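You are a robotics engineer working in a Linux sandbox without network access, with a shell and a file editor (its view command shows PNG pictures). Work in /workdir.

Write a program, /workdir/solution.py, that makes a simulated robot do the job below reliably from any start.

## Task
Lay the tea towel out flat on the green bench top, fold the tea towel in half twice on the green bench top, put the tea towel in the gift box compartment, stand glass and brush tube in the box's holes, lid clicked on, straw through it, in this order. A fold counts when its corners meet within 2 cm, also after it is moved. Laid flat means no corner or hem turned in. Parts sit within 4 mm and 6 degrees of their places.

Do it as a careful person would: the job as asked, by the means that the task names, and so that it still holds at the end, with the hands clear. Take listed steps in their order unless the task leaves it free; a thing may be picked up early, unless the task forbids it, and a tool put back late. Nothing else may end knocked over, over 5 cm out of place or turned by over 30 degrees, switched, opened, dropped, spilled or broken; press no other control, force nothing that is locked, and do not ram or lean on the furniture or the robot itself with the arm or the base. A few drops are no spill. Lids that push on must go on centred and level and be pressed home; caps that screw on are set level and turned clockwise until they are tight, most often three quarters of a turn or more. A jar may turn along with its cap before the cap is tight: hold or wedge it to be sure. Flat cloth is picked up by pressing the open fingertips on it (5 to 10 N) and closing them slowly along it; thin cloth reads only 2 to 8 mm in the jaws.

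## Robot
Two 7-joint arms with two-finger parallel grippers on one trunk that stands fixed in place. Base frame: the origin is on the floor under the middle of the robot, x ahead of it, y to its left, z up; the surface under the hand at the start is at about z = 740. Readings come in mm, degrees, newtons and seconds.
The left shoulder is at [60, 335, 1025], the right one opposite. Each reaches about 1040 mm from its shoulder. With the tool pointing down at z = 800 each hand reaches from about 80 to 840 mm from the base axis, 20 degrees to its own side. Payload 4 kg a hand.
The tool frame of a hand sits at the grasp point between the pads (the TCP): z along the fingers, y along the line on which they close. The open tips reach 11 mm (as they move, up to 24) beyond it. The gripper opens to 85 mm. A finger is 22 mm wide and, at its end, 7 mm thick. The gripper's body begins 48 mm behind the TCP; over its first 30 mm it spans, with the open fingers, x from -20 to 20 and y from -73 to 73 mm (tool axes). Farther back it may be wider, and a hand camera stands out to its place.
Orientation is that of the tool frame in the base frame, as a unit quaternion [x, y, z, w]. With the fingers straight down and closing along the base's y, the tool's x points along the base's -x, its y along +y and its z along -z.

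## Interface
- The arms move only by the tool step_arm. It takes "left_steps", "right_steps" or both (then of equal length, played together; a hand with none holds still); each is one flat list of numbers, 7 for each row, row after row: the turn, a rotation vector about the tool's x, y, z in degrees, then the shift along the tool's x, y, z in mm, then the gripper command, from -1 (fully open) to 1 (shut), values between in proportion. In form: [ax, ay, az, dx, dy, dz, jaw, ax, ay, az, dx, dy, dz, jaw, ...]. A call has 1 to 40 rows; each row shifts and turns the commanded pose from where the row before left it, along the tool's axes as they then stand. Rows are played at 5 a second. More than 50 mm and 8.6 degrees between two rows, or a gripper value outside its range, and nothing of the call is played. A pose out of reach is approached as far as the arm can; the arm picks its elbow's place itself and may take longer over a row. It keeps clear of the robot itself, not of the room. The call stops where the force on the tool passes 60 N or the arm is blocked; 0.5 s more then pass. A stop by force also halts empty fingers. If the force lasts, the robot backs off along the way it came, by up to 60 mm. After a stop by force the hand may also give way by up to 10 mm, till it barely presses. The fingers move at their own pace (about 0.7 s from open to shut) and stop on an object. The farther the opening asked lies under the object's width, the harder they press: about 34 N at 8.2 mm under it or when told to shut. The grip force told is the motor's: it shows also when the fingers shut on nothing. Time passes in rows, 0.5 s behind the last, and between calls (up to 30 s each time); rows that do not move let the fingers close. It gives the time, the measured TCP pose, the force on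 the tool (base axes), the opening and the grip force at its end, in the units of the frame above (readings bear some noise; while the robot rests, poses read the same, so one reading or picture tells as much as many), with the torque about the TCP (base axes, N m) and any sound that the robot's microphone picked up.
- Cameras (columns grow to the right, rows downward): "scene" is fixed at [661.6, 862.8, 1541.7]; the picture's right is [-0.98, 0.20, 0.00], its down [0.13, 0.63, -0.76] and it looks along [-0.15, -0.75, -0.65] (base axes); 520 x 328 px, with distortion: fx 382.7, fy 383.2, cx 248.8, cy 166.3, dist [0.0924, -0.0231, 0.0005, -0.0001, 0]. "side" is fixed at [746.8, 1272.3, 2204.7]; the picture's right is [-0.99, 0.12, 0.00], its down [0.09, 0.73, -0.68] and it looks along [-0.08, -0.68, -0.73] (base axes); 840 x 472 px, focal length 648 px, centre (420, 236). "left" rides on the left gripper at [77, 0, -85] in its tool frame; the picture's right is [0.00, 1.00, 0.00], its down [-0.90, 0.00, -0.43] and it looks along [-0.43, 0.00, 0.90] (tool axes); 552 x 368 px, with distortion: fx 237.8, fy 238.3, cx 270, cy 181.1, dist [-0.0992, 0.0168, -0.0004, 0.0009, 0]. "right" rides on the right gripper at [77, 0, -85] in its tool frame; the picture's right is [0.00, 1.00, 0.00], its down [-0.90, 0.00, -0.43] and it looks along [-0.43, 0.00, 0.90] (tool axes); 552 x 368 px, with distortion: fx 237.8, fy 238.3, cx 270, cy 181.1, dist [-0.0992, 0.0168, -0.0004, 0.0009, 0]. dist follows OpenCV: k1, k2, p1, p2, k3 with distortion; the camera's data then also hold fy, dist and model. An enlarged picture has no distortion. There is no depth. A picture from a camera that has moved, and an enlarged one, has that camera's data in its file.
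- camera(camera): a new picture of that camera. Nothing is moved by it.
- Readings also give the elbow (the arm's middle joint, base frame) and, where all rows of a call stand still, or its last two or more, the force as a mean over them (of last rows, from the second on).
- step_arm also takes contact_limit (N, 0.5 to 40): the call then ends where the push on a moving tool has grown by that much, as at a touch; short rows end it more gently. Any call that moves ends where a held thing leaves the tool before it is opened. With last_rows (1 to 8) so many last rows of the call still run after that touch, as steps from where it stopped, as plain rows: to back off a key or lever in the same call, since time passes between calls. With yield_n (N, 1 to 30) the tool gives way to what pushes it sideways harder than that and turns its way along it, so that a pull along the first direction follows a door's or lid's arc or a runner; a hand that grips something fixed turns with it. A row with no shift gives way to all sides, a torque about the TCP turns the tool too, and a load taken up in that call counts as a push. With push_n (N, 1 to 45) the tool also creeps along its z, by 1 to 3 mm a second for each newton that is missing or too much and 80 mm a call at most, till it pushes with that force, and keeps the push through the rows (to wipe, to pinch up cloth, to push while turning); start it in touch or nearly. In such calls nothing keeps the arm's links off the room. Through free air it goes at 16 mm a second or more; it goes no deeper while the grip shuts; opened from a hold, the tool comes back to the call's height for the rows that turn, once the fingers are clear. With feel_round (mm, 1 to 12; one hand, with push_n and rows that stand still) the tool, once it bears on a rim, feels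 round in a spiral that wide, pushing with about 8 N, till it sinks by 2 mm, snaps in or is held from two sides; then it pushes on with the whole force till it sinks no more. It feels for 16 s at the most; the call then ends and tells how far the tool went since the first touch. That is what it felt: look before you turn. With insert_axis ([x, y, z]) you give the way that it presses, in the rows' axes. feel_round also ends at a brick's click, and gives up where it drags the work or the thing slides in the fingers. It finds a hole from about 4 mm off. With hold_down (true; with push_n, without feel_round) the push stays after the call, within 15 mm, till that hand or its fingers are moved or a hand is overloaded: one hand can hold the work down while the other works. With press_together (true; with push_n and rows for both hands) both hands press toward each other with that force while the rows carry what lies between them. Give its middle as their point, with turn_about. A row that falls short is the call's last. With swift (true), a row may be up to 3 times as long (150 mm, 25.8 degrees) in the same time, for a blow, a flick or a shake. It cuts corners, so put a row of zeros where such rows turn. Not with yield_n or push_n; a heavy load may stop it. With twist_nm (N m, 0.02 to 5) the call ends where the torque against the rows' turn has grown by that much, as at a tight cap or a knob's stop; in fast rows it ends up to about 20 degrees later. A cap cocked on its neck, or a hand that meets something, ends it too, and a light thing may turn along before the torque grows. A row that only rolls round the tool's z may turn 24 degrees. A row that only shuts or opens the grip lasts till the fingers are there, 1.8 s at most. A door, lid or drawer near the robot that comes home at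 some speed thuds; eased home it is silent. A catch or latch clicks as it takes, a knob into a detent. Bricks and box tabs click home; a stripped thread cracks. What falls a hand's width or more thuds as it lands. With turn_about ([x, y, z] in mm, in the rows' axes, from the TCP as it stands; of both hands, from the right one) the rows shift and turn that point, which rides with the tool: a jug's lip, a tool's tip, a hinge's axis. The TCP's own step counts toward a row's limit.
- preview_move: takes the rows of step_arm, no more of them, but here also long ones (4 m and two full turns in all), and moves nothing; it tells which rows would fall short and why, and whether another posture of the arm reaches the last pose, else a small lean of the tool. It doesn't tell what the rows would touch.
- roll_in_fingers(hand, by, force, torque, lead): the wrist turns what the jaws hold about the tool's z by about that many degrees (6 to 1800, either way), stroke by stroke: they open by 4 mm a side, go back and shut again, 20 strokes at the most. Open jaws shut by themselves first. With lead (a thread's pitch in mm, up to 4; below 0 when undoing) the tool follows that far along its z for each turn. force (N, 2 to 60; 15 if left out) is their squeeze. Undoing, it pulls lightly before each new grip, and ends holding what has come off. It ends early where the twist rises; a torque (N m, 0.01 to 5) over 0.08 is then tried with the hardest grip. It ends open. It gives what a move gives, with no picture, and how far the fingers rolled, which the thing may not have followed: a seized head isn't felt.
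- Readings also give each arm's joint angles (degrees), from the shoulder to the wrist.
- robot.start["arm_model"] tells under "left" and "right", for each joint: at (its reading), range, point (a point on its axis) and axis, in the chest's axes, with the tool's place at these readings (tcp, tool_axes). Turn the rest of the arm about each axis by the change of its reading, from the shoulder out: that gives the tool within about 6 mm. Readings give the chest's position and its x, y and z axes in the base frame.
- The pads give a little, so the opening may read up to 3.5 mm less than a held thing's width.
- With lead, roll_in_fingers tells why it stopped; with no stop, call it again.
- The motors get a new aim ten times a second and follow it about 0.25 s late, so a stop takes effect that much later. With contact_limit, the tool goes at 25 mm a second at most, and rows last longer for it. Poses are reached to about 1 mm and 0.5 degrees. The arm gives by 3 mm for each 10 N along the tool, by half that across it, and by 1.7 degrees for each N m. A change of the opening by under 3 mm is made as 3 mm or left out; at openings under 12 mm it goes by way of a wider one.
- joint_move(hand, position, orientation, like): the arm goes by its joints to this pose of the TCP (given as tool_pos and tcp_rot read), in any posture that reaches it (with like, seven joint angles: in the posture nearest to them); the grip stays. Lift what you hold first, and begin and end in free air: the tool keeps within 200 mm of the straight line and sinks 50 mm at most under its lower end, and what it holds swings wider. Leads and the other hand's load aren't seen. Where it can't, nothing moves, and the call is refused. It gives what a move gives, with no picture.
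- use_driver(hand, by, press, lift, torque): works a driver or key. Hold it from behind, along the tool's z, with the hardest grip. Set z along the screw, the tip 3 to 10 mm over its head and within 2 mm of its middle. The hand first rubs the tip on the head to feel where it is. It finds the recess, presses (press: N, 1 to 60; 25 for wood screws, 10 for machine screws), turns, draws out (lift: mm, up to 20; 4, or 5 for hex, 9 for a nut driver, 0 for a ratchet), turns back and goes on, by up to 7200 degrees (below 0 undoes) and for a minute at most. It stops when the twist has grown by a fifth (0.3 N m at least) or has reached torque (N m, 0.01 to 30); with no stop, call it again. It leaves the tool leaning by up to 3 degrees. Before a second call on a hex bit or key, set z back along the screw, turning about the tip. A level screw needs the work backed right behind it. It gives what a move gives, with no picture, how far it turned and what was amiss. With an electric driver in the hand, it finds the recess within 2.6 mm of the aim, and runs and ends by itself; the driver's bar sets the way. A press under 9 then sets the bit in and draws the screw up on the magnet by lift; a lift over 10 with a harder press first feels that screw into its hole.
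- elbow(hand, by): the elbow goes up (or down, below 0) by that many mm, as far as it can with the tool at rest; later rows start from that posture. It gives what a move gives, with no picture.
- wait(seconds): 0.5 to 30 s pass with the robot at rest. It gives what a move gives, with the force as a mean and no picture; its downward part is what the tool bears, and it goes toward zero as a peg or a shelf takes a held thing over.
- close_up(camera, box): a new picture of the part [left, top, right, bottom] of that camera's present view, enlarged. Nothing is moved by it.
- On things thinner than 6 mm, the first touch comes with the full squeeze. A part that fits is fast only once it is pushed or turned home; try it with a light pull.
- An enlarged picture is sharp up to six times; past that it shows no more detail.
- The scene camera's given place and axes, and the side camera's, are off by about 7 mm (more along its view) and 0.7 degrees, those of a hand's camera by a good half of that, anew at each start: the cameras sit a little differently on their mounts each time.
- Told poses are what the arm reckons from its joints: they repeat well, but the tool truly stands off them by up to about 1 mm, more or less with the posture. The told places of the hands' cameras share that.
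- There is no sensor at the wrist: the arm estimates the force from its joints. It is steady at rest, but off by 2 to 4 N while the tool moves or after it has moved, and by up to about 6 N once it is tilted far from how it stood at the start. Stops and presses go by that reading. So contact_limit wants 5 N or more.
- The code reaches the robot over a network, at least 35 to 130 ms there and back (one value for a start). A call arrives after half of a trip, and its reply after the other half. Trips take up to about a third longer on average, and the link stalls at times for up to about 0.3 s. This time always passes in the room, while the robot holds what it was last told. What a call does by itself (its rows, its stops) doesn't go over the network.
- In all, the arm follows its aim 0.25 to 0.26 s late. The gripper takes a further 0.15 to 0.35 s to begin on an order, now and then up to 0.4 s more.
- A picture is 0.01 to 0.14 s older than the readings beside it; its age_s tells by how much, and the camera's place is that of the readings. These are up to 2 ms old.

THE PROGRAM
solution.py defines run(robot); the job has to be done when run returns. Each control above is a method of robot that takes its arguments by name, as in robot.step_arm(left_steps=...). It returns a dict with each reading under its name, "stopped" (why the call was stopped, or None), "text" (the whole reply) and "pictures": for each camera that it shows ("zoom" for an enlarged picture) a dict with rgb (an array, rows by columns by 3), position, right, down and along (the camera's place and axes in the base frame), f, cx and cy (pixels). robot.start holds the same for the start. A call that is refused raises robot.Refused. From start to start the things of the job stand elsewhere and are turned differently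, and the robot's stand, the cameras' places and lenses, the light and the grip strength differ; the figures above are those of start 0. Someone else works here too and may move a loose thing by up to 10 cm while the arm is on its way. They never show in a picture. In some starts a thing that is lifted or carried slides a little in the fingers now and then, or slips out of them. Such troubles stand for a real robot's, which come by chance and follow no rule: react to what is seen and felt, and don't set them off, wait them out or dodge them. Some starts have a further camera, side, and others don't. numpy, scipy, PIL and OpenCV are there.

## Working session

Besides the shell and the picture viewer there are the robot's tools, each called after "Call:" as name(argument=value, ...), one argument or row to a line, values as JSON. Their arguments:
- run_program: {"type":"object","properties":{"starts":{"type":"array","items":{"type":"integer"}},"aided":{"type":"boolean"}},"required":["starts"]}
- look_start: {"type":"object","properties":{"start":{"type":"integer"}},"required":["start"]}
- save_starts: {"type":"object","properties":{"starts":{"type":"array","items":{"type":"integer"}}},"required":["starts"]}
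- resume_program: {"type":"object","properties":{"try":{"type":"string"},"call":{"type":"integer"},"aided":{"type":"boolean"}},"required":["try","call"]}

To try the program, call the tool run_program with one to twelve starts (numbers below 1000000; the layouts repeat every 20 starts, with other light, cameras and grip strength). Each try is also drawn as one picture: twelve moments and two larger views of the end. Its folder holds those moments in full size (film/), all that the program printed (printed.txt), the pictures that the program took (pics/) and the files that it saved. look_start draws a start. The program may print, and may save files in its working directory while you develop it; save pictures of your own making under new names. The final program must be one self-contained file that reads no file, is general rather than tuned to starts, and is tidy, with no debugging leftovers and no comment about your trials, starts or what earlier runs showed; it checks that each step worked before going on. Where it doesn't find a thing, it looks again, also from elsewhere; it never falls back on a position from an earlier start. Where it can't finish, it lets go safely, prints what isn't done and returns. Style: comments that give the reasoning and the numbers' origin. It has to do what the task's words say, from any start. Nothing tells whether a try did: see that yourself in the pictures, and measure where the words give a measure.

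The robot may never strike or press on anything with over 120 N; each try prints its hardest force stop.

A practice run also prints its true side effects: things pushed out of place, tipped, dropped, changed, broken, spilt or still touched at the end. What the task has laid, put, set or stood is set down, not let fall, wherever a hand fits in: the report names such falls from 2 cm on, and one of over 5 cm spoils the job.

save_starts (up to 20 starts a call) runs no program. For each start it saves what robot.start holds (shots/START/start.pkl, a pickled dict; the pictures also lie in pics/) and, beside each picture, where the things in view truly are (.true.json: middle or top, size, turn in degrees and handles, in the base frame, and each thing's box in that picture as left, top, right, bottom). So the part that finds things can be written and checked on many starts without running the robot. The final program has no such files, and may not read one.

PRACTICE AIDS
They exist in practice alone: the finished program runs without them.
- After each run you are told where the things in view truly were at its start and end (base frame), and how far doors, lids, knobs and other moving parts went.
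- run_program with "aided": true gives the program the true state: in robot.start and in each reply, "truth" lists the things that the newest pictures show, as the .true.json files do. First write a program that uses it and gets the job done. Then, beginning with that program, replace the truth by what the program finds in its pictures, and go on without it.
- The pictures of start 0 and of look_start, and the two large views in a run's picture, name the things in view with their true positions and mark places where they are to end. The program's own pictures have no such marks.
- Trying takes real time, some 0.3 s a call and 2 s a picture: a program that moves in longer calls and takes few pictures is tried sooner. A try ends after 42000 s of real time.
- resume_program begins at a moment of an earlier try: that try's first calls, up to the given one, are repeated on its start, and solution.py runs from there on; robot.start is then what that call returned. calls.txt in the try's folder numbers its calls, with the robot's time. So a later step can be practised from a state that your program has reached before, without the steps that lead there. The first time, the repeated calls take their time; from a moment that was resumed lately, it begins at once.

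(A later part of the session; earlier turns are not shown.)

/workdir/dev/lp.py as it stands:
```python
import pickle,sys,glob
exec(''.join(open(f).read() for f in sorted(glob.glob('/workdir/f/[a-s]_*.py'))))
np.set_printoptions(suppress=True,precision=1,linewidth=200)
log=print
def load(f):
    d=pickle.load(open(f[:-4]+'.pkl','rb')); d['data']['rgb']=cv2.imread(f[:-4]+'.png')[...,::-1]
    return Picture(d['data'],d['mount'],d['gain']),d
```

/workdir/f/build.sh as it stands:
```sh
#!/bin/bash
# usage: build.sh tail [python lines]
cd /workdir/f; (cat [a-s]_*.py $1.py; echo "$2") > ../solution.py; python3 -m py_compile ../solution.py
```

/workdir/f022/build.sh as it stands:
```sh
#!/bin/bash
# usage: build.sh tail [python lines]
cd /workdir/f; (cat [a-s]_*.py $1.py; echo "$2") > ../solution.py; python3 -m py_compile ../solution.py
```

```bash
cd /workdir && for L in 1 2 3 4 5 7 8 9 10 11 13 15 16 19; do echo $L; done | xargs -P2 -I{} sh -c 'python3 dev/dryc.py {} > /tmp/dry{}.txt 2>&1'; for L in 1 2 3 4 5 7 8 9 10 11 13 15 16 19; do echo "== $L"; grep -hE 'unreach|laid|done|Error|UNWIND|Failed' /tmp/dry$L.txt | cut -c1-150 | head -6; done
```

```text
== 1
  laid -90.0 yaw 180.0 [-14, 68, -56, 76, 33, 46, -34] [0. 0. 0.]
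done 298.20000000000005
== 2
  UNWIND left [-92.3841988631887, -35.650776894981185, -74.66545299730316, 80.51930388775914, -46.211758578551425, 83.23410746586251, 23.4403961815463
  laid -46.12330271407542 yaw 223.8766972859246 [-11, 46, -28, 108, 21, 6, -70] [0. 0. 0.]
done 298.4000000000001
== 3
  UNWIND left [-91.2724156005674, -32.4420592265372, -78.75691597374214, 80.50209536807077, -41.708700374142985, 80.09379160537219, 20.317290419896313
  laid 12.875001559612485 yaw 102.87500155961249 [18, 48, -34, 110, 85, 46, -36] [0. 0. 0.]
done 298.4000000000001
== 4
  laid 19.440034828176195 yaw 109.44003482817618 [26, 60, -41, 81, 76, 63, -25] [0. 0. 0.]
done 298.40000000000003
== 5
  laid -1.5911402711945897 yaw 88.4088597288054 [20, 57, -50, 104, 91, 59, -28] [0. 0. 0.]
done 301.00000000000006
== 7
  laid 8.130102354155966 yaw 98.13010235415595 [30, 60, -46, 88, 81, 63, -28] [0. 0. 0.]
done 301.20000000000005
== 8
  laid -78.69006752597977 yaw 191.30993247402023 [-13, 69, -51, 67, 27, 46, -35] [0. 0. 0.]
done 299.00000000000006
== 9
  UNWIND left [48.8126961175956, -33.121574848741034, 92.84095999172895, 110.58839907857653, 27.964245410924455, 61.29639719057925, 34.789096315739805
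  UNWIND left [-90.51478427331637, -29.04203297948633, -83.35039598651007, 80.48173830593855, -36.76317339673235, 77.08198441895598, 16.75963032574864
  laid 3.1798301198641923 yaw 93.17983011986419 [15, 49, -45, 120, 96, 52, -42] [0. 0. 0.]
done 304.80000000000007
== 10
  laid -3.1798301198642496 yaw 86.82016988013575 [39, 63, -48, 81, 82, 65, -21] [0. 0. 0.]
done 302.40000000000003
== 11
  UNWIND left [-92.21825522272361, -35.24734447876974, -75.17235466306181, 80.53568270382314, -45.6515884797661, 82.80827888922609, 23.06498166386658]
  laid 24.443954780416533 yaw 114.44395478041653 [26, 51, -32, 99, 73, 53, -38] [0. 0. 0.]
done 298.6000000000001
== 13
  UNWIND left [-92.3109755878078, -35.48718318600698, -74.87089772466351, 80.53569554937447, -45.98353994611792, 83.05312613665978, 23.290517911905955
  laid -14.420773127510985 yaw 75.57922687248902 [10, 50, -46, 118, 103, 45, -26] [0. 0. 0.]
done 301.6000000000001
== 15
  UNWIND left [-91.25847953078122, -32.4006418558124, -78.79956177698004, 80.50914710501607, -41.65302565004079, 80.05690381245718, 20.287117087571833
  laid 1.5911402711946465 yaw 91.59114027119466 [5, 47, -42, 122, 101, 45, -36] [0. 0. 0.]
done 300.2000000000001
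== 16
  UNWIND left [-91.2333472003528, -32.33081017362981, -78.8907527412693, 80.5037023657864, -41.55071033044507, 79.99490481521379, 20.208372387937278]
  laid -3.1798301198641923 yaw 86.82016988013581 [3, 48, -47, 128, 107, 49, -40] [0. 0. 0.]
done 299.4000000000001
== 19
  UNWIND left [-91.27240191979402, -32.428025896960904, -78.78283586116103, 80.51190643694738, -41.689264152816186, 80.06892685455624, 20.308089911809
  laid 3.1798301198642354 yaw 93.17983011986422 [20, 48, -38, 112, 90, 47, -35] [0. 0. 0.]
done 300.20000000000005
```

```bash
cd /workdir && f/build.sh t_full
```

```text
(no output)
```

Call:
run_program(
  starts=[0,1,2,3,4,6,8,9,10,11,13,15],
  aided=true,
)

```text
start 0: the program ran to its end; ended at 1186 s after 498 calls; force stops 0; side effects: none; picture: runs/023_start0/film.png
truly, at the start (base frame, mm): tea towel middle [381.0, 438.0, 765.0], its own corners [[478.0, 547.0, 762.0], [465.0, 467.0, 747.0], [316.0, 411.0, 777.0], [357.0, 493.0, 779.0]], 17% lying open; green bench top top [630.0, 230.0, 740.0], turned 90.0 degrees; gift box compartment top [529.0, -76.0, 744.0], turned -94.0 degrees; gift box middle [531.0, -40.0, 760.0], turned -94.0 degrees; gift glass middle [297.0, -28.0, 801.0], turned 91.0 degrees; short steel straw middle [298.0, -98.0, 822.0], turned 91.0 degrees; green brush tube middle [299.0, -154.0, 801.0], turned 91.0 degrees; dark gift lid middle [295.0, 54.0, 753.0], turned 91.0 degrees; narrow parts tray middle [297.0, -46.0, 754.0], turned -89.0 degrees
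truly, at the end (base frame, mm): tea towel middle [433.0, 407.0, 742.0], its own corners [[580.0, 617.0, 741.0], [294.0, 616.0, 748.0], [290.0, 187.0, 745.0], [576.0, 198.0, 742.0]], 98% lying open; green bench top top [630.0, 230.0, 740.0], turned 90.0 degrees; gift box compartment top [529.0, -76.0, 744.0], turned -94.0 degrees; gift box middle [531.0, -40.0, 760.0], turned -94.0 degrees; gift glass middle [297.0, -28.0, 801.0], turned 91.0 degrees; short steel straw middle [298.0, -98.0, 822.0], turned 91.0 degrees; green brush tube middle [299.0, -154.0, 801.0], turned 91.0 degrees; dark gift lid middle [295.0, 54.0, 753.0], turned 91.0 degrees; narrow parts tray middle [297.0, -46.0, 754.0], turned -89.0 degrees

start 1: the program ran to its end; ended at 413 s after 222 calls; force stops 0; side effects: none; picture: runs/023_start1/film.png
truly, at the start (base frame, mm): tea towel middle [424.0, 399.0, 760.0], its own corners [[540.0, 507.0, 751.0], [529.0, 403.0, 754.0], [305.0, 335.0, 741.0], [460.0, 445.0, 791.0]], 23% lying open; green bench top top [630.0, 230.0, 740.0], turned 90.0 degrees; gift box compartment top [624.0, -17.0, 744.0], turned 0.0 degrees; gift box middle [588.0, -17.0, 760.0], turned 0.0 degrees; gift glass middle [314.0, -31.0, 801.0], turned 89.0 degrees; short steel straw middle [313.0, -101.0, 822.0], turned 89.0 degrees; green brush tube middle [312.0, -157.0, 801.0], turned 89.0 degrees; dark gift lid middle [314.0, 51.0, 753.0], turned 89.0 degrees; narrow parts tray middle [313.0, -49.0, 754.0], turned -91.0 degrees
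truly, at the end (base frame, mm): tea towel middle [627.0, -15.0, 749.0], its own corners [[667.0, -109.0, 758.0], [681.0, -130.0, 748.0], [684.0, -133.0, 745.0], [693.0, -113.0, 750.0]], 28% lying open; green bench top top [630.0, 230.0, 740.0], turned 90.0 degrees; gift box compartment top [625.0, -17.0, 744.0], turned 0.0 degrees; gift box middle [589.0, -17.0, 760.0], turned 0.0 degrees; gift glass middle [480.0, -111.0, 800.0], turned 100.0 degrees; short steel straw middle [481.0, -112.0, 826.0], turned 100.0 degrees; green brush tube middle [479.0, -32.0, 800.0], turned 100.0 degrees; dark gift lid middle [480.0, -111.0, 855.0], turned 100.0 degrees; narrow parts tray middle [313.0, -49.0, 754.0], turned -91.0 degrees

start 2: the program ran to its end; ended at 1150 s after 510 calls; force stops 0; side effects: none; picture: runs/023_start2/film.png
truly, at the start (base frame, mm): tea towel middle [440.0, 440.0, 765.0], its own corners [[537.0, 543.0, 748.0], [520.0, 448.0, 742.0], [348.0, 357.0, 741.0], [416.0, 488.0, 788.0]], 19% lying open; green bench top top [630.0, 280.0, 740.0], turned 90.0 degrees; gift box compartment top [649.0, 102.0, 744.0], turned 43.0 degrees; gift box middle [623.0, 77.0, 760.0], turned 43.0 degrees; gift glass middle [305.0, 35.0, 801.0], turned 87.0 degrees; short steel straw middle [301.0, -35.0, 822.0], turned 87.0 degrees; green brush tube middle [299.0, -91.0, 801.0], turned 87.0 degrees; dark gift lid middle [309.0, 117.0, 753.0], turned 87.0 degrees; narrow parts tray middle [304.0, 17.0, 754.0], turned -93.0 degrees
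truly, at the end (base frame, mm): tea towel middle [439.0, 556.0, 742.0], its own corners [[579.0, 342.0, 741.0], [314.0, 349.0, 756.0], [290.0, 773.0, 741.0], [571.0, 754.0, 756.0]], 99% lying open; green bench top top [630.0, 280.0, 740.0], turned 90.0 degrees; gift box compartment top [649.0, 102.0, 744.0], turned 43.0 degrees; gift box middle [623.0, 77.0, 760.0], turned 43.0 degrees; gift glass middle [305.0, 35.0, 801.0], turned 87.0 degrees; short steel straw middle [301.0, -35.0, 822.0], turned 87.0 degrees; green brush tube middle [299.0, -91.0, 801.0], turned 87.0 degrees; dark gift lid middle [309.0, 117.0, 753.0], turned 87.0 degrees; narrow parts tray middle [304.0, 17.0, 754.0], turned -93.0 degrees

start 3: the program ran to its end; ended at 802 s after 375 calls; force stops 0; side effects: none; picture: runs/023_start3/film.png
truly, at the start (base frame, mm): tea towel middle [375.0, 412.0, 762.0], its own corners [[497.0, 489.0, 753.0], [481.0, 415.0, 741.0], [270.0, 330.0, 741.0], [430.0, 448.0, 788.0]], 24% lying open; green bench top top [630.0, 230.0, 740.0], turned 90.0 degrees; gift box compartment top [601.0, 103.0, 744.0], turned 103.0 degrees; gift box middle [609.0, 68.0, 760.0], turned 103.0 degrees; gift glass middle [291.0, -44.0, 801.0], turned 90.0 degrees; short steel straw middle [291.0, -114.0, 822.0], turned 90.0 degrees; green brush tube middle [291.0, -170.0, 801.0], turned 90.0 degrees; dark gift lid middle [291.0, 38.0, 753.0], turned 90.0 degrees; narrow parts tray middle [291.0, -62.0, 754.0], turned -90.0 degrees
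truly, at the end (base frame, mm): tea towel middle [597.0, 650.0, 749.0], its own corners [[535.0, 478.0, 741.0], [484.0, 535.0, 741.0], [771.0, 632.0, 742.0], [745.0, 712.0, 761.0]], 43% lying open; green bench top top [630.0, 230.0, 740.0], turned 90.0 degrees; gift box compartment top [601.0, 103.0, 744.0], turned 103.0 degrees; gift box middle [609.0, 68.0, 760.0], turned 103.0 degrees; gift glass middle [291.0, -44.0, 801.0], turned 90.0 degrees; short steel straw middle [291.0, -114.0, 822.0], turned 90.0 degrees; green brush tube middle [291.0, -170.0, 801.0], turned 90.0 degrees; dark gift lid middle [291.0, 38.0, 753.0], turned 90.0 degrees; narrow parts tray middle [291.0, -62.0, 754.0], turned -90.0 degrees

start 4: the program ran to its end; ended at 1483 s after 653 calls; force stops 0; side effects: none; picture: runs/023_start4/film.png
truly, at the start (base frame, mm): tea towel middle [502.0, 482.0, 760.0], its own corners [[609.0, 583.0, 765.0], [577.0, 494.0, 743.0], [408.0, 396.0, 741.0], [581.0, 525.0, 775.0]], 22% lying open; green bench top top [680.0, 280.0, 740.0], turned 90.0 degrees; gift box compartment top [653.0, -5.0, 744.0], turned -71.0 degrees; gift box middle [641.0, 29.0, 760.0], turned -71.0 degrees; gift glass middle [366.0, -46.0, 801.0], turned 89.0 degrees; short steel straw middle [365.0, -117.0, 822.0], turned 89.0 degrees; green brush tube middle [364.0, -172.0, 801.0], turned 89.0 degrees; dark gift lid middle [368.0, 35.0, 753.0], turned 89.0 degrees; narrow parts tray middle [366.0, -64.0, 754.0], turned -91.0 degrees
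truly, at the end (base frame, mm): tea towel middle [639.0, 683.0, 753.0], its own corners [[758.0, 801.0, 782.0], [634.0, 695.0, 750.0], [502.0, 582.0, 747.0], [618.0, 582.0, 750.0]], 36% lying open; green bench top top [680.0, 280.0, 740.0], turned 90.0 degrees; gift box compartment top [653.0, -5.0, 744.0], turned -71.0 degrees; gift box middle [641.0, 29.0, 760.0], turned -71.0 degrees; gift glass middle [366.0, -46.0, 801.0], turned 89.0 degrees; short steel straw middle [365.0, -117.0, 822.0], turned 89.0 degrees; green brush tube middle [364.0, -172.0, 801.0], turned 89.0 degrees; dark gift lid middle [368.0, 35.0, 753.0], turned 89.0 degrees; narrow parts tray middle [366.0, -64.0, 754.0], turned -91.0 degrees

start 6: the program ran to its end; ended at 1078 s after 490 calls; force stops 0; side effects: none; picture: runs/023_start6/film.png
truly, at the start (base frame, mm): tea towel middle [412.0, 457.0, 762.0], its own corners [[502.0, 554.0, 743.0], [498.0, 468.0, 741.0], [312.0, 367.0, 741.0], [459.0, 485.0, 771.0]], 22% lying open; green bench top top [630.0, 280.0, 740.0], turned 90.0 degrees; gift box compartment top [581.0, 8.0, 744.0], turned -64.0 degrees; gift box middle [565.0, 40.0, 760.0], turned -64.0 degrees; gift glass middle [302.0, -25.0, 801.0], turned 91.0 degrees; short steel straw middle [303.0, -95.0, 822.0], turned 91.0 degrees; green brush tube middle [303.0, -151.0, 801.0], turned 91.0 degrees; dark gift lid middle [301.0, 57.0, 753.0], turned 91.0 degrees; narrow parts tray middle [302.0, -43.0, 754.0], turned -89.0 degrees
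truly, at the end (base frame, mm): tea towel middle [616.0, 653.0, 747.0], its own corners [[479.0, 470.0, 752.0], [492.0, 541.0, 749.0], [691.0, 789.0, 773.0], [655.0, 687.0, 741.0]], 49% lying open; green bench top top [630.0, 280.0, 740.0], turned 90.0 degrees; gift box compartment top [581.0, 8.0, 744.0], turned -64.0 degrees; gift box middle [565.0, 40.0, 760.0], turned -64.0 degrees; gift glass middle [302.0, -25.0, 801.0], turned 91.0 degrees; short steel straw middle [303.0, -95.0, 822.0], turned 91.0 degrees; green brush tube middle [303.0, -151.0, 801.0], turned 91.0 degrees; dark gift lid middle [301.0, 57.0, 753.0], turned 91.0 degrees; narrow parts tray middle [302.0, -43.0, 754.0], turned -89.0 degrees

start 8: the program ran to its end; ended at 401 s after 214 calls; force stops 0; side effects: none; picture: runs/023_start8/film.png
truly, at the start (base frame, mm): tea towel middle [455.0, 444.0, 768.0], its own corners [[553.0, 548.0, 760.0], [540.0, 455.0, 747.0], [389.0, 351.0, 741.0], [433.0, 521.0, 775.0]], 18% lying open; green bench top top [630.0, 230.0, 740.0], turned 90.0 degrees; gift box compartment top [709.0, 21.0, 744.0], turned 11.0 degrees; gift box middle [674.0, 14.0, 760.0], turned 11.0 degrees; gift glass middle [317.0, -59.0, 801.0], turned 91.0 degrees; short steel straw middle [318.0, -129.0, 822.0], turned 91.0 degrees; green brush tube middle [319.0, -185.0, 801.0], turned 91.0 degrees; dark gift lid middle [315.0, 23.0, 753.0], turned 91.0 degrees; narrow parts tray middle [317.0, -77.0, 754.0], turned -89.0 degrees
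truly, at the end (base frame, mm): tea towel middle [711.0, 21.0, 750.0], its own corners [[810.0, -46.0, 745.0], [786.0, -75.0, 753.0], [767.0, -78.0, 745.0], [762.0, -74.0, 745.0]], 27% lying open; green bench top top [630.0, 230.0, 740.0], turned 90.0 degrees; gift box compartment top [709.0, 21.0, 744.0], turned 11.0 degrees; gift box middle [674.0, 14.0, 760.0], turned 11.0 degrees; gift glass middle [584.0, -101.0, 800.0], turned 95.0 degrees; short steel straw middle [584.0, -100.0, 826.0], turned 100.0 degrees; green brush tube middle [568.0, -22.0, 800.0], turned 100.0 degrees; dark gift lid middle [584.0, -101.0, 857.0], turned 105.0 degrees; narrow parts tray middle [317.0, -76.0, 754.0], turned -89.0 degrees

start 9: the program ran to its end; ended at 332 s after 160 calls; force stops 0; side effects: gift towel is still touched; picture: runs/023_start9/film.png
truly, at the start (base frame, mm): tea towel middle [489.0, 417.0, 761.0], its own corners [[629.0, 481.0, 751.0], [611.0, 406.0, 741.0], [372.0, 345.0, 741.0], [468.0, 497.0, 754.0]], 23% lying open; green bench top top [630.0, 230.0, 740.0], turned 90.0 degrees; gift box compartment top [547.0, 77.0, 744.0], turned 93.0 degrees; gift box middle [549.0, 41.0, 760.0], turned 93.0 degrees; gift glass middle [324.0, -96.0, 801.0], turned 90.0 degrees; short steel straw middle [325.0, -166.0, 822.0], turned 90.0 degrees; green brush tube middle [325.0, -222.0, 801.0], turned 90.0 degrees; dark gift lid middle [324.0, -14.0, 753.0], turned 90.0 degrees; narrow parts tray middle [324.0, -114.0, 754.0], turned -90.0 degrees
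truly, at the end (base frame, mm): tea towel middle [668.0, 98.0, 796.0], its own corners [[712.0, -10.0, 741.0], [748.0, 150.0, 746.0], [673.0, 137.0, 748.0], [700.0, 62.0, 768.0]], 26% lying open; green bench top top [630.0, 230.0, 740.0], turned 90.0 degrees; gift box compartment top [547.0, 77.0, 744.0], turned 93.0 degrees; gift box middle [549.0, 41.0, 760.0], turned 93.0 degrees; gift glass middle [324.0, -96.0, 801.0], turned 90.0 degrees; short steel straw middle [325.0, -166.0, 822.0], turned 90.0 degrees; green brush tube middle [325.0, -222.0, 801.0], turned 90.0 degrees; dark gift lid middle [324.0, -14.0, 753.0], turned 90.0 degrees; narrow parts tray middle [324.0, -114.0, 754.0], turned -90.0 degrees

start 10: the program ran to its end; ended at 825 s after 372 calls; force stops 0; side effects: none; picture: runs/023_start10/film.png
truly, at the start (base frame, mm): tea towel middle [373.0, 376.0, 764.0], its own corners [[433.0, 502.0, 755.0], [477.0, 387.0, 741.0], [287.0, 290.0, 741.0], [412.0, 370.0, 763.0]], 21% lying open; green bench top top [630.0, 230.0, 740.0], turned 90.0 degrees; gift box compartment top [537.0, -181.0, 744.0], turned -94.0 degrees; gift box middle [539.0, -145.0, 760.0], turned -94.0 degrees; gift glass middle [303.0, -33.0, 801.0], turned 92.0 degrees; short steel straw middle [305.0, -103.0, 822.0], turned 92.0 degrees; green brush tube middle [307.0, -158.0, 801.0], turned 92.0 degrees; dark gift lid middle [300.0, 49.0, 753.0], turned 92.0 degrees; narrow parts tray middle [303.0, -51.0, 754.0], turned -88.0 degrees
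truly, at the end (base frame, mm): tea towel middle [635.0, 669.0, 751.0], its own corners [[745.0, 770.0, 761.0], [723.0, 697.0, 759.0], [483.0, 518.0, 741.0], [619.0, 509.0, 761.0]], 42% lying open; green bench top top [630.0, 230.0, 740.0], turned 90.0 degrees; gift box compartment top [537.0, -181.0, 744.0], turned -94.0 degrees; gift box middle [539.0, -145.0, 760.0], turned -94.0 degrees; gift glass middle [303.0, -33.0, 801.0], turned 92.0 degrees; short steel straw middle [305.0, -103.0, 822.0], turned 92.0 degrees; green brush tube middle [307.0, -158.0, 801.0], turned 92.0 degrees; dark gift lid middle [300.0, 49.0, 753.0], turned 92.0 degrees; narrow parts tray middle [303.0, -51.0, 754.0], turned -88.0 degrees

start 11: the program ran to its end; ended at 529 s after 239 calls; force stops 0; side effects: gift towel is still touched; picture: runs/023_start11/film.png
truly, at the start (base frame, mm): tea towel middle [402.0, 439.0, 764.0], its own corners [[496.0, 541.0, 749.0], [497.0, 487.0, 749.0], [367.0, 382.0, 820.0], [454.0, 518.0, 778.0]], 20% lying open; green bench top top [630.0, 230.0, 740.0], turned 90.0 degrees; gift box compartment top [594.0, 78.0, 744.0], turned 114.0 degrees; gift box middle [609.0, 45.0, 760.0], turned 114.0 degrees; gift glass middle [300.0, -78.0, 801.0], turned 92.0 degrees; short steel straw middle [302.0, -148.0, 822.0], turned 92.0 degrees; green brush tube middle [305.0, -204.0, 801.0], turned 92.0 degrees; dark gift lid middle [297.0, 4.0, 753.0], turned 92.0 degrees; narrow parts tray middle [300.0, -96.0, 754.0], turned -88.0 degrees
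truly, at the end (base frame, mm): tea towel middle [673.0, 120.0, 799.0], its own corners [[769.0, 112.0, 741.0], [775.0, 116.0, 744.0], [774.0, 69.0, 776.0], [760.0, 120.0, 749.0]], 22% lying open; green bench top top [630.0, 230.0, 740.0], turned 90.0 degrees; gift box compartment top [594.0, 78.0, 744.0], turned 114.0 degrees; gift box middle [609.0, 45.0, 760.0], turned 114.0 degrees; gift glass middle [300.0, -78.0, 801.0], turned 92.0 degrees; short steel straw middle [302.0, -148.0, 822.0], turned 92.0 degrees; green brush tube middle [305.0, -204.0, 801.0], turned 92.0 degrees; dark gift lid middle [297.0, 4.0, 753.0], turned 92.0 degrees; narrow parts tray middle [300.0, -96.0, 754.0], turned -88.0 degrees

start 13: the program ran to its end; ended at 414 s after 191 calls; force stops 0; side effects: gift towel is still touched; picture: runs/023_start13/film.png
truly, at the start (base frame, mm): tea towel middle [399.0, 420.0, 763.0], its own corners [[456.0, 535.0, 741.0], [484.0, 442.0, 741.0], [306.0, 312.0, 742.0], [442.0, 476.0, 784.0]], 22% lying open; green bench top top [630.0, 280.0, 740.0], turned 90.0 degrees; gift box compartment top [566.0, 19.0, 744.0], turned -104.0 degrees; gift box middle [575.0, 54.0, 760.0], turned -104.0 degrees; gift glass middle [313.0, 25.0, 801.0], turned 92.0 degrees; short steel straw middle [315.0, -45.0, 822.0], turned 92.0 degrees; green brush tube middle [316.0, -101.0, 801.0], turned 92.0 degrees; dark gift lid middle [311.0, 107.0, 753.0], turned 92.0 degrees; narrow parts tray middle [314.0, 7.0, 754.0], turned -88.0 degrees
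truly, at the end (base frame, mm): tea towel middle [655.0, -8.0, 803.0], its own corners [[708.0, -89.0, 741.0], [711.0, -94.0, 748.0], [697.0, -87.0, 746.0], [705.0, -75.0, 741.0]], 19% lying open; green bench top top [630.0, 280.0, 740.0], turned 90.0 degrees; gift box compartment top [566.0, 19.0, 744.0], turned -104.0 degrees; gift box middle [575.0, 54.0, 760.0], turned -104.0 degrees; gift glass middle [313.0, 25.0, 801.0], turned 92.0 degrees; short steel straw middle [315.0, -45.0, 822.0], turned 92.0 degrees; green brush tube middle [316.0, -101.0, 801.0], turned 92.0 degrees; dark gift lid middle [311.0, 107.0, 753.0], turned 92.0 degrees; narrow parts tray middle [314.0, 7.0, 754.0], turned -88.0 degrees

start 15: the program ran to its end; ended at 602 s after 281 calls; force stops 0; side effects: none; picture: runs/023_start15/film.png
truly, at the start (base frame, mm): tea towel middle [411.0, 395.0, 761.0], its own corners [[540.0, 489.0, 760.0], [531.0, 405.0, 741.0], [334.0, 366.0, 741.0], [347.0, 464.0, 744.0]], 24% lying open; green bench top top [630.0, 230.0, 740.0], turned 90.0 degrees; gift box compartment top [587.0, 130.0, 744.0], turned 92.0 degrees; gift box middle [588.0, 94.0, 760.0], turned 92.0 degrees; gift glass middle [339.0, -64.0, 801.0], turned 90.0 degrees; short steel straw middle [340.0, -134.0, 822.0], turned 90.0 degrees; green brush tube middle [340.0, -190.0, 801.0], turned 90.0 degrees; dark gift lid middle [339.0, 18.0, 753.0], turned 90.0 degrees; narrow parts tray middle [339.0, -82.0, 754.0], turned -90.0 degrees
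truly, at the end (base frame, mm): tea towel middle [659.0, 684.0, 750.0], its own corners [[484.0, 576.0, 743.0], [493.0, 591.0, 748.0], [811.0, 845.0, 741.0], [693.0, 669.0, 751.0]], 41% lying open; green bench top top [630.0, 230.0, 740.0], turned 90.0 degrees; gift box compartment top [587.0, 130.0, 744.0], turned 92.0 degrees; gift box middle [588.0, 94.0, 760.0], turned 92.0 degrees; gift glass middle [339.0, -64.0, 801.0], turned 90.0 degrees; short steel straw middle [340.0, -134.0, 822.0], turned 90.0 degrees; green brush tube middle [340.0, -190.0, 801.0], turned 90.0 degrees; dark gift lid middle [339.0, 18.0, 753.0], turned 90.0 degrees; narrow parts tray middle [339.0, -82.0, 754.0], turned -90.0 degrees
```

```bash
cd /workdir; for k in 0 1 2 3 4 6 8 9 10 11 13 15; do echo "=== $k"; grep -E "^(FAILED|FOLD1|FOLD2|STACK|HANG|BOX|LOST|DONE|TOWEL|\{|     in frame|  UNW|  STOP|LID)" runs/023_start$k/log.txt | cut -c1-215; done
```

```text
=== 0
{'tries': 3, 'flap': 26, 'force': False}
FOLD1 [443, 147, 437, 146] [[-3.0, 5.0, -1.0], [0.0, -10.0, 2.0]]
FOLD2 ['max', 17, 'xy', 15, [[-2, 3, 11], [-8, 1, 10], [6, -1, 3], [4, -4, 1]]]
  UNWIND left [-106.8, -23.7, -145.2, 62.0, -1.4, 75.2, -28.4]
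  UNWOUND [-1.7, 14.6, -0.9, 79.6, -0.1, 85.8, 1.0]
STACK ['max', 48, 'xy', 48, [[-26, 16, 1], [-5, -4, 9], [17, -4, 4], [15, -8, 2]]]
FAILED the arm does not reach its aim ['File "solution.py", line 1126, in put_in_box', 'File "solution.py", line 829, in lead', 'File "solution.py", line 300, in move']
FAILED the towel does not lie flat ['File "solution.py", line 1023, in lay_flat']
FAILED the towel does not lie flat ['File "solution.py", line 1023, in lay_flat']
LOST Traceback (most recent call last):
=== 1
{'tries': 3, 'flap': 26, 'force': False}
FOLD1 [446, 149, 435, 146] [[-4.0, 8.0, -3.0], [-1.0, -10.0, 11.0]]
FOLD2 ['max', 13, 'xy', 13, [[-2, 1, 11], [-6, 3, 3], [7, 0, 2], [0, -4, 1]]]
  UNWIND left [-91.3, -50.8, -70.6, 60.7, -60.6, 97.0, 2.7]
  UNWOUND [-2.2, 14.8, -1.8, 79.3, 0.2, 86.0, 0.7]
STACK ['max', 20, 'xy', 17, [[-7, 4, 12], [-4, 2, 3], [9, -2, 2], [2, -6, 1]]]
HANG ['max', 99, 'xy', 94, [[-6, -65, 45], [4, 11, 10], [-2, 25, 4], [4, 28, 25]]]
BOX ['max', 33, 'xy', 31, [[-14, 12, 18], [0, -8, 8], [4, -12, 6], [12, 8, 10]]]
     in frame [[-12, -15], [9, 0], [12, 4], [-9, 11]] [106.0, 56.0] (226.73760986328125, 131.57144165039062)
TOWEL DONE 303.7 real 2389
LID True
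DONE 412.6 real 2827
=== 2
{'tries': 3, 'flap': 26, 'force': False}
FOLD1 [442, 143, 448, 146] [[3.0, -15.0, 0.0], [18.0, 17.0, 7.0]]
FOLD2 ['max', 35, 'xy', 34, [[1, 7, 6], [-9, 9, 7], [11, -19, 2], [-2, 2, 5]]]
  UNWIND left [-102.7, -25.2, -137.2, 61.8, -6.0, 75.5, -25.9]
  UNWOUND [-2.6, 14.7, -2.2, 79.5, 0.4, 85.8, 0.6]
STACK ['max', 34, 'xy', 34, [[0, 7, 5], [-8, 9, 6], [10, -19, 2], [-2, 2, 4]]]
FAILED the arm does not reach its aim ['File "solution.py", line 1126, in put_in_box', 'File "solution.py", line 829, in lead', 'File "solution.py", line 300, in move']
FAILED the towel does not lie flat ['File "solution.py", line 1023, in lay_flat']
  UNWIND left [-50.9, -2.9, -24.2, 105.1, -6.8, 66.8, 28.8]
  UNWOUND [-1.6, 14.8, -1.1, 79.1, 0.2, 86.3, 0.9]
FAILED the towel does not lie flat ['File "solution.py", line 1023, in lay_flat']
LOST Traceback (most recent call last):
=== 3
{'tries': 3, 'flap': 26, 'force': False}
  STOP stopped in row 10 (right hand): the held thing left the tool; the commanded pose is now the measured one
FOLD1 [443, 149, 434, 146] [[-1.0, 4.0, -2.0], [0.0, -7.0, 2.0]]
FOLD2 ['max', 10, 'xy', 10, [[-2, -2, 8], [-5, 0, 7], [5, 2, 5], [2, 1, 4]]]
  UNWIND left [-90.2, -48.6, -74.2, 61.4, -57.1, 94.1, 1.6]
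  UNWOUND [-1.8, 14.5, -1.0, 79.6, 0.1, 85.6, 0.9]
STACK ['max', 11, 'xy', 10, [[-2, -2, 8], [-5, -1, 7], [5, 2, 5], [2, 1, 3]]]
HANG ['max', 42, 'xy', 39, [[-18, -11, 17], [-4, 8, 3], [18, 6, 1], [4, -2, 8]]]
FAILED the arm does not reach its aim ['File "solution.py", line 1129, in put_in_box', 'File "solution.py", line 829, in lead', 'File "solution.py", line 300, in move']
  UNWIND left [130.4, -73.3, 122.3, 34.2, 59.1, 68.1, -33.4]
  UNWOUND [0.1, 14.5, 1.4, 79.8, -0.3, 85.6, 1.4]
FAILED the arm does not reach its aim ['File "solution.py", line 1014, in lay_flat', 'File "solution.py", line 933, in open_up', 'File "solution.py", line 917, in draw_out', 'File "solution.py", line 829, in lead', 
  UNWIND left [132.2, -70.2, 136.9, 34.6, 44.4, 64.5, -30.1]
  UNWOUND [0.6, 14.5, 1.8, 79.6, -0.3, 85.7, 0.9]
FAILED the arm does not reach its aim ['File "solution.py", line 1014, in lay_flat', 'File "solution.py", line 933, in open_up', 'File "solution.py", line 917, in draw_out', 'File "solution.py", line 829, in lead', 
LOST Traceback (most recent call last):
=== 4
{'tries': 3, 'flap': 26, 'force': False}
FOLD1 [443, 149, 435, 147] [[-19.0, 24.0, -6.0], [0.0, -5.0, 1.0]]
FOLD2 ['max', 29, 'xy', 28, [[9, 8, 8], [-11, -12, 1], [1, 4, 22], [1, 0, 19]]]
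  UNWIND left [-90.5, -20.1, -97.2, 81.0, -22.2, 70.2, 5.7]
  UNWOUND [-1.2, 14.8, -0.4, 79.2, 0.2, 86.2, 0.5]
STACK ['max', 29, 'xy', 28, [[9, 8, 6], [-10, -13, 1], [1, 4, 21], [1, 1, 18]]]
FAILED the arm does not reach its aim ['File "solution.py", line 1126, in put_in_box', 'File "solution.py", line 829, in lead', 'File "solution.py", line 300, in move']
FOLD1 [432, 146, 441, 147] [[-40.0, 8.0, 10.0], [-13.0, -13.0, 20.0]]
FOLD2 ['max', 50, 'xy', 41, [[-2, 16, 36], [-10, -4, 12], [10, 12, 2], [2, -24, 7]]]
  UNWIND left [-110.1, -9.9, -131.4, 80.7, -4.4, 67.4, -7.7]
  UNWOUND [-2.4, 14.6, -2.0, 79.4, 0.3, 85.8, 0.4]
STACK ['max', 57, 'xy', 56, [[-10, 25, 23], [-8, -6, 12], [14, 9, 6], [4, -29, 11]]]
FAILED the arm does not reach its aim ['File "solution.py", line 1126, in put_in_box', 'File "solution.py", line 829, in lead', 'File "solution.py", line 300, in move']
  STOP stopped in row 10 (left hand): the held thing left the tool; the commanded pose is now the measured one
FAILED the towel does not lie flat ['File "solution.py", line 1023, in lay_flat']
LOST Traceback (most recent call last):
=== 6
{'tries': 3, 'flap': 26, 'force': False}
  UNWIND left [132.6, -69.1, 140.8, 35.4, 40.1, 63.4, -29.7]
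  UNWOUND [0.3, 14.6, 1.8, 79.4, -0.6, 85.9, 1.4]
FAILED the towel does not lie flat ['File "solution.py", line 1023, in lay_flat']
FOLD1 [441, 149, 438, 146] [[-1.0, -3.0, -1.0], [10.0, 5.0, 11.0]]
FAILED the towel could not be slid to the bench's edge ['File "solution.py", line 1075, in fold_again', 'File "solution.py", line 1067, in stand_out']
FAILED the towel does not lie flat ['File "solution.py", line 1023, in lay_flat']
LOST Traceback (most recent call last):
=== 8
{'tries': 3, 'flap': 26, 'force': False}
FOLD1 [443, 147, 431, 147] [[-1.0, 5.0, -6.0], [2.0, -5.0, 3.0]]
FOLD2 ['max', 10, 'xy', 6, [[-1, -2, 10], [-2, -2, 8], [2, 2, 8], [1, 2, 2]]]
  UNWIND left [-89.8, -45.7, -79.8, 61.2, -51.8, 91.2, -0.6]
  UNWOUND [-1.7, 14.5, -1.0, 79.7, 0.0, 85.6, 0.8]
STACK ['max', 10, 'xy', 10, [[-6, 3, 7], [0, -4, 8], [4, 1, 8], [3, 1, 2]]]
HANG ['max', 27, 'xy', 26, [[0, 2, 38], [10, -12, 17], [-2, 0, 11], [-8, 8, 14]]]
BOX ['max', 56, 'xy', 56, [[28, 22, 5], [6, -7, 13], [-14, -10, 5], [-20, -6, 5]]]
     in frame [[-16, 32], [8, 4], [7, -16], [2, -20]] [104.0, 55.0] (220.51824951171875, 129.27310180664062)
TOWEL DONE 293.1 real 2346
LID True
DONE 400.9 real 2791
=== 9
{'tries': 3, 'flap': 26, 'force': False}
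FOLD1 [438, 140, 437, 125] [[-19.0, -20.0, 0.0], [1.0, 2.0, 1.0]]
FOLD2 ['max', 41, 'xy', 36, [[11, 2, 1], [8, 6, 2], [2, 5, 9], [-21, -14, 22]]]
  UNWIND left [-89.9, -47.9, -75.4, 61.7, -55.9, 93.0, 1.5]
  UNWOUND [-2.6, 14.8, -2.3, 79.2, 0.6, 86.1, 0.3]
STACK ['max', 42, 'xy', 36, [[11, 3, 1], [8, 6, 2], [2, 5, 8], [-21, -14, 22]]]
HANG ['max', 133, 'xy', 133, [[16, -70, 7], [46, 60, 6], [-56, 34, 18], [-6, -24, 36]]]
FAILED the arm does not reach its aim ['File "solution.py", line 1129, in put_in_box', 'File "solution.py", line 829, in lead', 'File "solution.py", line 300, in move']
LOST Traceback (most recent call last):
=== 10
{'tries': 3, 'flap': 26, 'force': False}
FOLD1 [443, 149, 432, 144] [[-3.0, 5.0, -2.0], [2.0, -6.0, -1.0]]
FOLD2 ['max', 9, 'xy', 7, [[0, -3, 11], [-2, -1, 11], [4, 3, 5], [0, 1, 4]]]
  UNWIND left [-108.0, -23.5, -147.4, 62.2, -0.2, 75.0, -29.3]
  UNWOUND [-2.2, 14.6, -1.9, 79.4, 0.5, 85.9, 0.5]
STACK ['max', 10, 'xy', 8, [[0, -4, 11], [-2, -2, 10], [4, 4, 5], [0, 2, 3]]]
FAILED the arm does not reach its aim ['File "solution.py", line 1126, in put_in_box', 'File "solution.py", line 829, in lead', 'File "solution.py", line 300, in move']
FAILED the arm does not reach its aim ['File "solution.py", line 1167, in take_out_of_box', 'File "solution.py", line 526, in survey', 'File "solution.py", line 300, in move']
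  UNWIND left [134.2, -70.6, 130.9, 34.9, 48.8, 71.3, -37.2]
FAILED the towel does not lie flat ['File "solution.py", line 1023, in lay_flat']
LOST Traceback (most recent call last):
=== 11
{'tries': 3, 'flap': 26, 'force': True}
FOLD1 [446, 147, 432, 146] [[-9.0, -10.0, 13.0], [-1.0, 4.0, -5.0]]
FOLD2 ['max', 32, 'xy', 30, [[6, 6, 10], [6, 4, 6], [4, 4, 24], [-16, -14, 7]]]
  UNWIND left [-104.6, -24.1, -141.0, 62.4, -3.9, 74.9, -26.6]
  UNWOUND [-1.9, 14.6, -1.5, 79.4, 0.3, 85.9, 0.3]
STACK ['max', 31, 'xy', 30, [[7, 6, 10], [6, 4, 6], [3, 5, 23], [-16, -14, 7]]]
HANG ['max', 71, 'xy', 67, [[14, 9, 4], [16, 10, 9], [-34, -35, 32], [5, 15, 18]]]
FAILED the arm does not reach its aim ['File "solution.py", line 1129, in put_in_box', 'File "solution.py", line 829, in lead', 'File "solution.py", line 300, in move']
LOST Traceback (most recent call last):
=== 13
{'tries': 3, 'flap': 26, 'force': False}
FOLD1 [441, 147, 438, 149] [[0.0, 5.0, -4.0], [1.0, -1.0, 1.0]]
FOLD2 ['max', 16, 'xy', 8, [[5, 0, 11], [1, 0, 4], [-3, 0, 19], [-2, 0, 16]]]
  UNWIND left [-98.3, -27.3, -127.2, 61.5, -12.3, 76.4, -21.8]
  UNWOUND [-1.1, 14.6, -0.2, 79.4, 0.0, 85.9, 0.9]
STACK ['max', 16, 'xy', 8, [[5, 0, 11], [1, 0, 4], [-3, 0, 19], [-2, 0, 16]]]
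HANG ['max', 30, 'xy', 30, [[6, -4, 10], [14, -6, 18], [-16, 0, 25], [-4, 12, 13]]]
FAILED the arm does not reach its aim ['File "solution.py", line 1129, in put_in_box', 'File "solution.py", line 829, in lead', 'File "solution.py", line 300, in move']
LOST Traceback (most recent call last):
=== 15
{'tries': 3, 'flap': 26, 'force': False}
  STOP stopped in row 10 (left hand): the held thing left the tool; the commanded pose is now the measured one
  STOP stopped in row 10 (left hand): the held thing left the tool; the commanded pose is now the measured one
FOLD1 [434, 135, 446, 149] [[4.0, -4.0, 5.0], [10.0, 10.0, 3.0]]
FOLD2 ['max', 15, 'xy', 13, [[4, -4, 13], [1, 0, 10], [1, -3, 8], [-5, 6, 6]]]
  UNWIND left [-91.1, -29.2, -82.8, 80.1, -37.7, 78.1, 17.4]
  UNWOUND [-2.2, 15.0, -1.9, 79.1, 0.5, 86.2, 0.4]
STACK ['max', 14, 'xy', 12, [[3, -3, 13], [1, 0, 9], [2, -3, 8], [-5, 6, 6]]]
HANG ['max', 24, 'xy', 23, [[-15, 8, 14], [4, -3, 10], [6, -1, 8], [5, -4, 17]]]
FAILED the arm does not reach its aim ['File "solution.py", line 1129, in put_in_box', 'File "solution.py", line 829, in lead', 'File "solution.py", line 300, in move']
  STOP stopped in row 10 (left hand): the held thing left the tool; the commanded pose is now the measured one
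FAILED the arm does not reach its aim ['File "solution.py", line 1014, in lay_flat', 'File "solution.py", line 933, in open_up', 'File "solution.py", line 917, in draw_out', 'File "solution.py", line 829, in lead', 
  UNWIND left [-5.8, -4.1, 18.2, 106.9, -4.1, 66.0, 25.8]
  UNWOUND [-0.5, 14.6, 0.4, 79.5, 0.0, 85.8, 0.9]
FAILED the arm does not reach its aim ['File "solution.py", line 1014, in lay_flat', 'File "solution.py", line 933, in open_up', 'File "solution.py", line 917, in draw_out', 'File "solution.py", line 829, in lead', 
LOST Traceback (most recent call last):
```

```bash
cd /workdir && for k in 0 2 3 4 9 10 11 13 15; do echo "=== $k"; grep -E -A2 "^  SHORT" runs/023_start$k/log.txt | grep -E "SHORT|TEXT" | cut -c1-260 | head -4; done
```

```text
=== 0
  SHORT [('left', array([ 539.8,  -28.9, 1067.2]), array([701., -85., 967.,  86.,  19.,  -7.,   0.]), [26.7, 37.6, -29.6, 54.3, 24.7, 84.7, 20.2])]
  TEXT right hand out of reach, approached as far as the arm can: row 2 (row 2: the arm would meet the other arm; short by 30.0 mm and 0.0 degrees)
  SHORT [('right', array([ 376.1,   19.8, 1000.3]), array([ 375.,   20., 1060., -135.,    0.,    0.,   85.]), [14.6, 35.6, -57.7, 82.5, 30.1, 78.4, -28.7])]
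=== 2
  SHORT [('left', array([ 766.3,  -16.9, 1012.7]), array([766., -18., 967., 225.,  20., -14.,   0.]), [10.1, 62.1, -66.3, 35.3, 59.1, 73.3, -87.4])]
  TEXT right hand out of reach, approached as far as the arm can: row 2 (row 2: the arm would meet the other arm; short by 30.0 mm and 0.0 degrees)
  SHORT [('right', array([377.9, 171.3, 997. ]), array([ 377.,  172., 1060., -135.,    0.,    0.,   85.]), [39.7, 49.7, -49.0, 51.8, 34.9, 90.9, -31.2])]
=== 3
  SHORT [('left', array([620.2, 107.2, 870.1]), array([516.,  83., 783., 103.,  27.,   6.,   0.]), [7.0, 45.5, -37.2, 86.2, 53.3, 52.2, 11.8])]
  TEXT right hand out of reach, approached as far as the arm can: row 2 (row 2: the arm would meet the other arm; short by 30.0 mm and 0.0 degrees)
  SHORT [('right', array([ 376.4,  130.9, 1000.7]), array([ 376.,  131., 1060., -135.,    0.,    0.,   85.]), [30.3, 48.2, -61.0, 62.3, 40.8, 89.2, -36.4])]
  SHORT [('left', array([709.9, 794.6, 980.3]), array([ 480.,  335., 1100.,  180.,    0.,    0.,   34.]), [142.0, -70.9, 120.5, 1.9, 58.3, 88.1, -17.3])]
=== 4
  SHORT [('left', array([ 660.9,   52. , 1064.3]), array([810.,  60., 967., 110.,  27.,  -3.,   0.]), [7.7, 55.4, -77.4, 44.3, 69.0, 96.7, 0.4])]
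  SHORT [('left', array([ 661.5,   43. , 1062.3]), array([811.,  61., 967., 110.,  27.,  -3.,   0.]), [9.7, 53.7, -70.1, 43.1, 63.3, 94.2, 5.6])]
  TEXT right hand out of reach, approached as far as the arm can: row 2 (row 2: the arm would meet the other arm; short by 27.0 mm and 0.0 degrees)
  SHORT [('right', array([ 426. ,  107.2, 1003. ]), array([ 424.,  108., 1060., -135.,    0.,    0.,   85.]), [51.6, 37.9, 3.3, 60.2, -1.9, 81.9, -4.1])]
=== 9
  SHORT [('left', array([591. ,  81.8, 891.7]), array([461.,  73., 783.,  93.,  28.,   1.,   0.]), [18.0, 37.9, -19.5, 87.8, 31.4, 45.7, 34.1])]
  TEXT right hand out of reach, approached as far as the arm can: row 2 (row 2: the arm would meet the other arm; short by 26.0 mm and 0.0 degrees)
  SHORT [('right', array([ 376.6,   84.1, 1004.2]), array([ 376.,   84., 1060., -135.,    0.,    0.,   85.]), [22.3, 44.7, -64.3, 71.1, 39.3, 86.6, -36.2])]
  TEXT right hand out of reach, approached as far as the arm can: row 2 (row 2: the arm would meet the other arm; short by 26.0 mm and 0.0 degrees)
=== 10
  SHORT [('left', array([ 504.5,   67.4, 1066.3]), array([ 701., -188.,  967.,   85.,   28.,  -16.,    0.]), [23.7, 19.1, -11.7, 81.6, 7.4, 66.1, -36.5])]
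  TEXT right hand out of reach, approached as far as the arm can: row 2 (row 2: the arm would meet the other arm; short by 7.0 mm and 0.0 degrees)
  SHORT [('right', array([ 372.6,   16.9, 1018. ]), array([ 374.,   20., 1060., -135.,    0.,    0.,   85.]), [26.7, 25.5, -31.9, 83.1, 13.3, 74.0, -15.0])]
  SHORT [('left', array([ 488.7,   90.2, 1169.9]), array([ 488.,   89., 1170.,  165.,   25.,   -7.,   85.]), [5.6, 8.9, -34.1, 81.1, 15.6, 68.3, -26.2]), ('right', array([ 404.6, -424.5, 1093.2]), array([ 400., -430., 1080., -150.,    0.,    0.,   85.]), [-22.
=== 11
  SHORT [('left', array([608.9,  84.1, 865.1]), array([515.,  40., 783., 115.,  25.,  12.,   0.]), [6.4, 53.0, -51.0, 82.1, 65.0, 66.8, -8.2])]
  TEXT right hand out of reach, approached as far as the arm can: row 2 (row 2: the arm would meet the other arm; short by 27.0 mm and 0.0 degrees)
  SHORT [('right', array([ 376.6,  124.6, 1001.5]), array([ 376.,  125., 1060., -135.,    0.,    0.,   85.]), [31.1, 45.6, -55.3, 63.5, 36.3, 87.2, -33.7])]
  TEXT right hand out of reach, approached as far as the arm can: row 2 (row 2: the arm would meet the other arm; short by 37.0 mm and 0.0 degrees)
=== 13
  SHORT [('left', array([589.3,  11.2, 875.9]), array([482.,  40., 783.,  76.,  27.,  -7.,   0.]), [3.5, 54.3, -60.0, 84.7, 66.7, 59.8, 26.3])]
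  TEXT right hand out of reach, approached as far as the arm can: row 2 (row 2: the arm would meet the other arm; short by 29.0 mm and 0.0 degrees)
  SHORT [('right', array([ 377.4,  120.3, 1003.4]), array([ 376.,  120., 1060., -135.,    0.,    0.,   85.]), [31.0, 44.2, -52.8, 64.1, 33.7, 86.1, -32.2])]
  TEXT right hand out of reach, approached as far as the arm can: row 2 (row 2: the arm would meet the other arm; short by 37.0 mm and 0.0 degrees)
=== 15
  SHORT [('left', array([612.1, 127.1, 876. ]), array([499., 126., 783.,  91.,  28.,   1.,   0.]), [9.8, 39.0, -23.7, 91.2, 37.5, 40.9, 36.1])]
  TEXT right hand out of reach, approached as far as the arm can: row 2 (row 2: the arm would meet the other arm; short by 17.0 mm and 0.0 degrees)
  SHORT [('right', array([ 377.1,  128.6, 1010.4]), array([ 376.,  130., 1060., -135.,    0.,    0.,   85.]), [31.4, 46.6, -57.6, 60.9, 37.9, 89.9, -34.2])]
  SHORT [('left', array([723.7, 697.2, 844.8]), array([ 3.510e+02,  3.210e+02,  1.313e+03,  2.340e+02,  3.000e+01,
```

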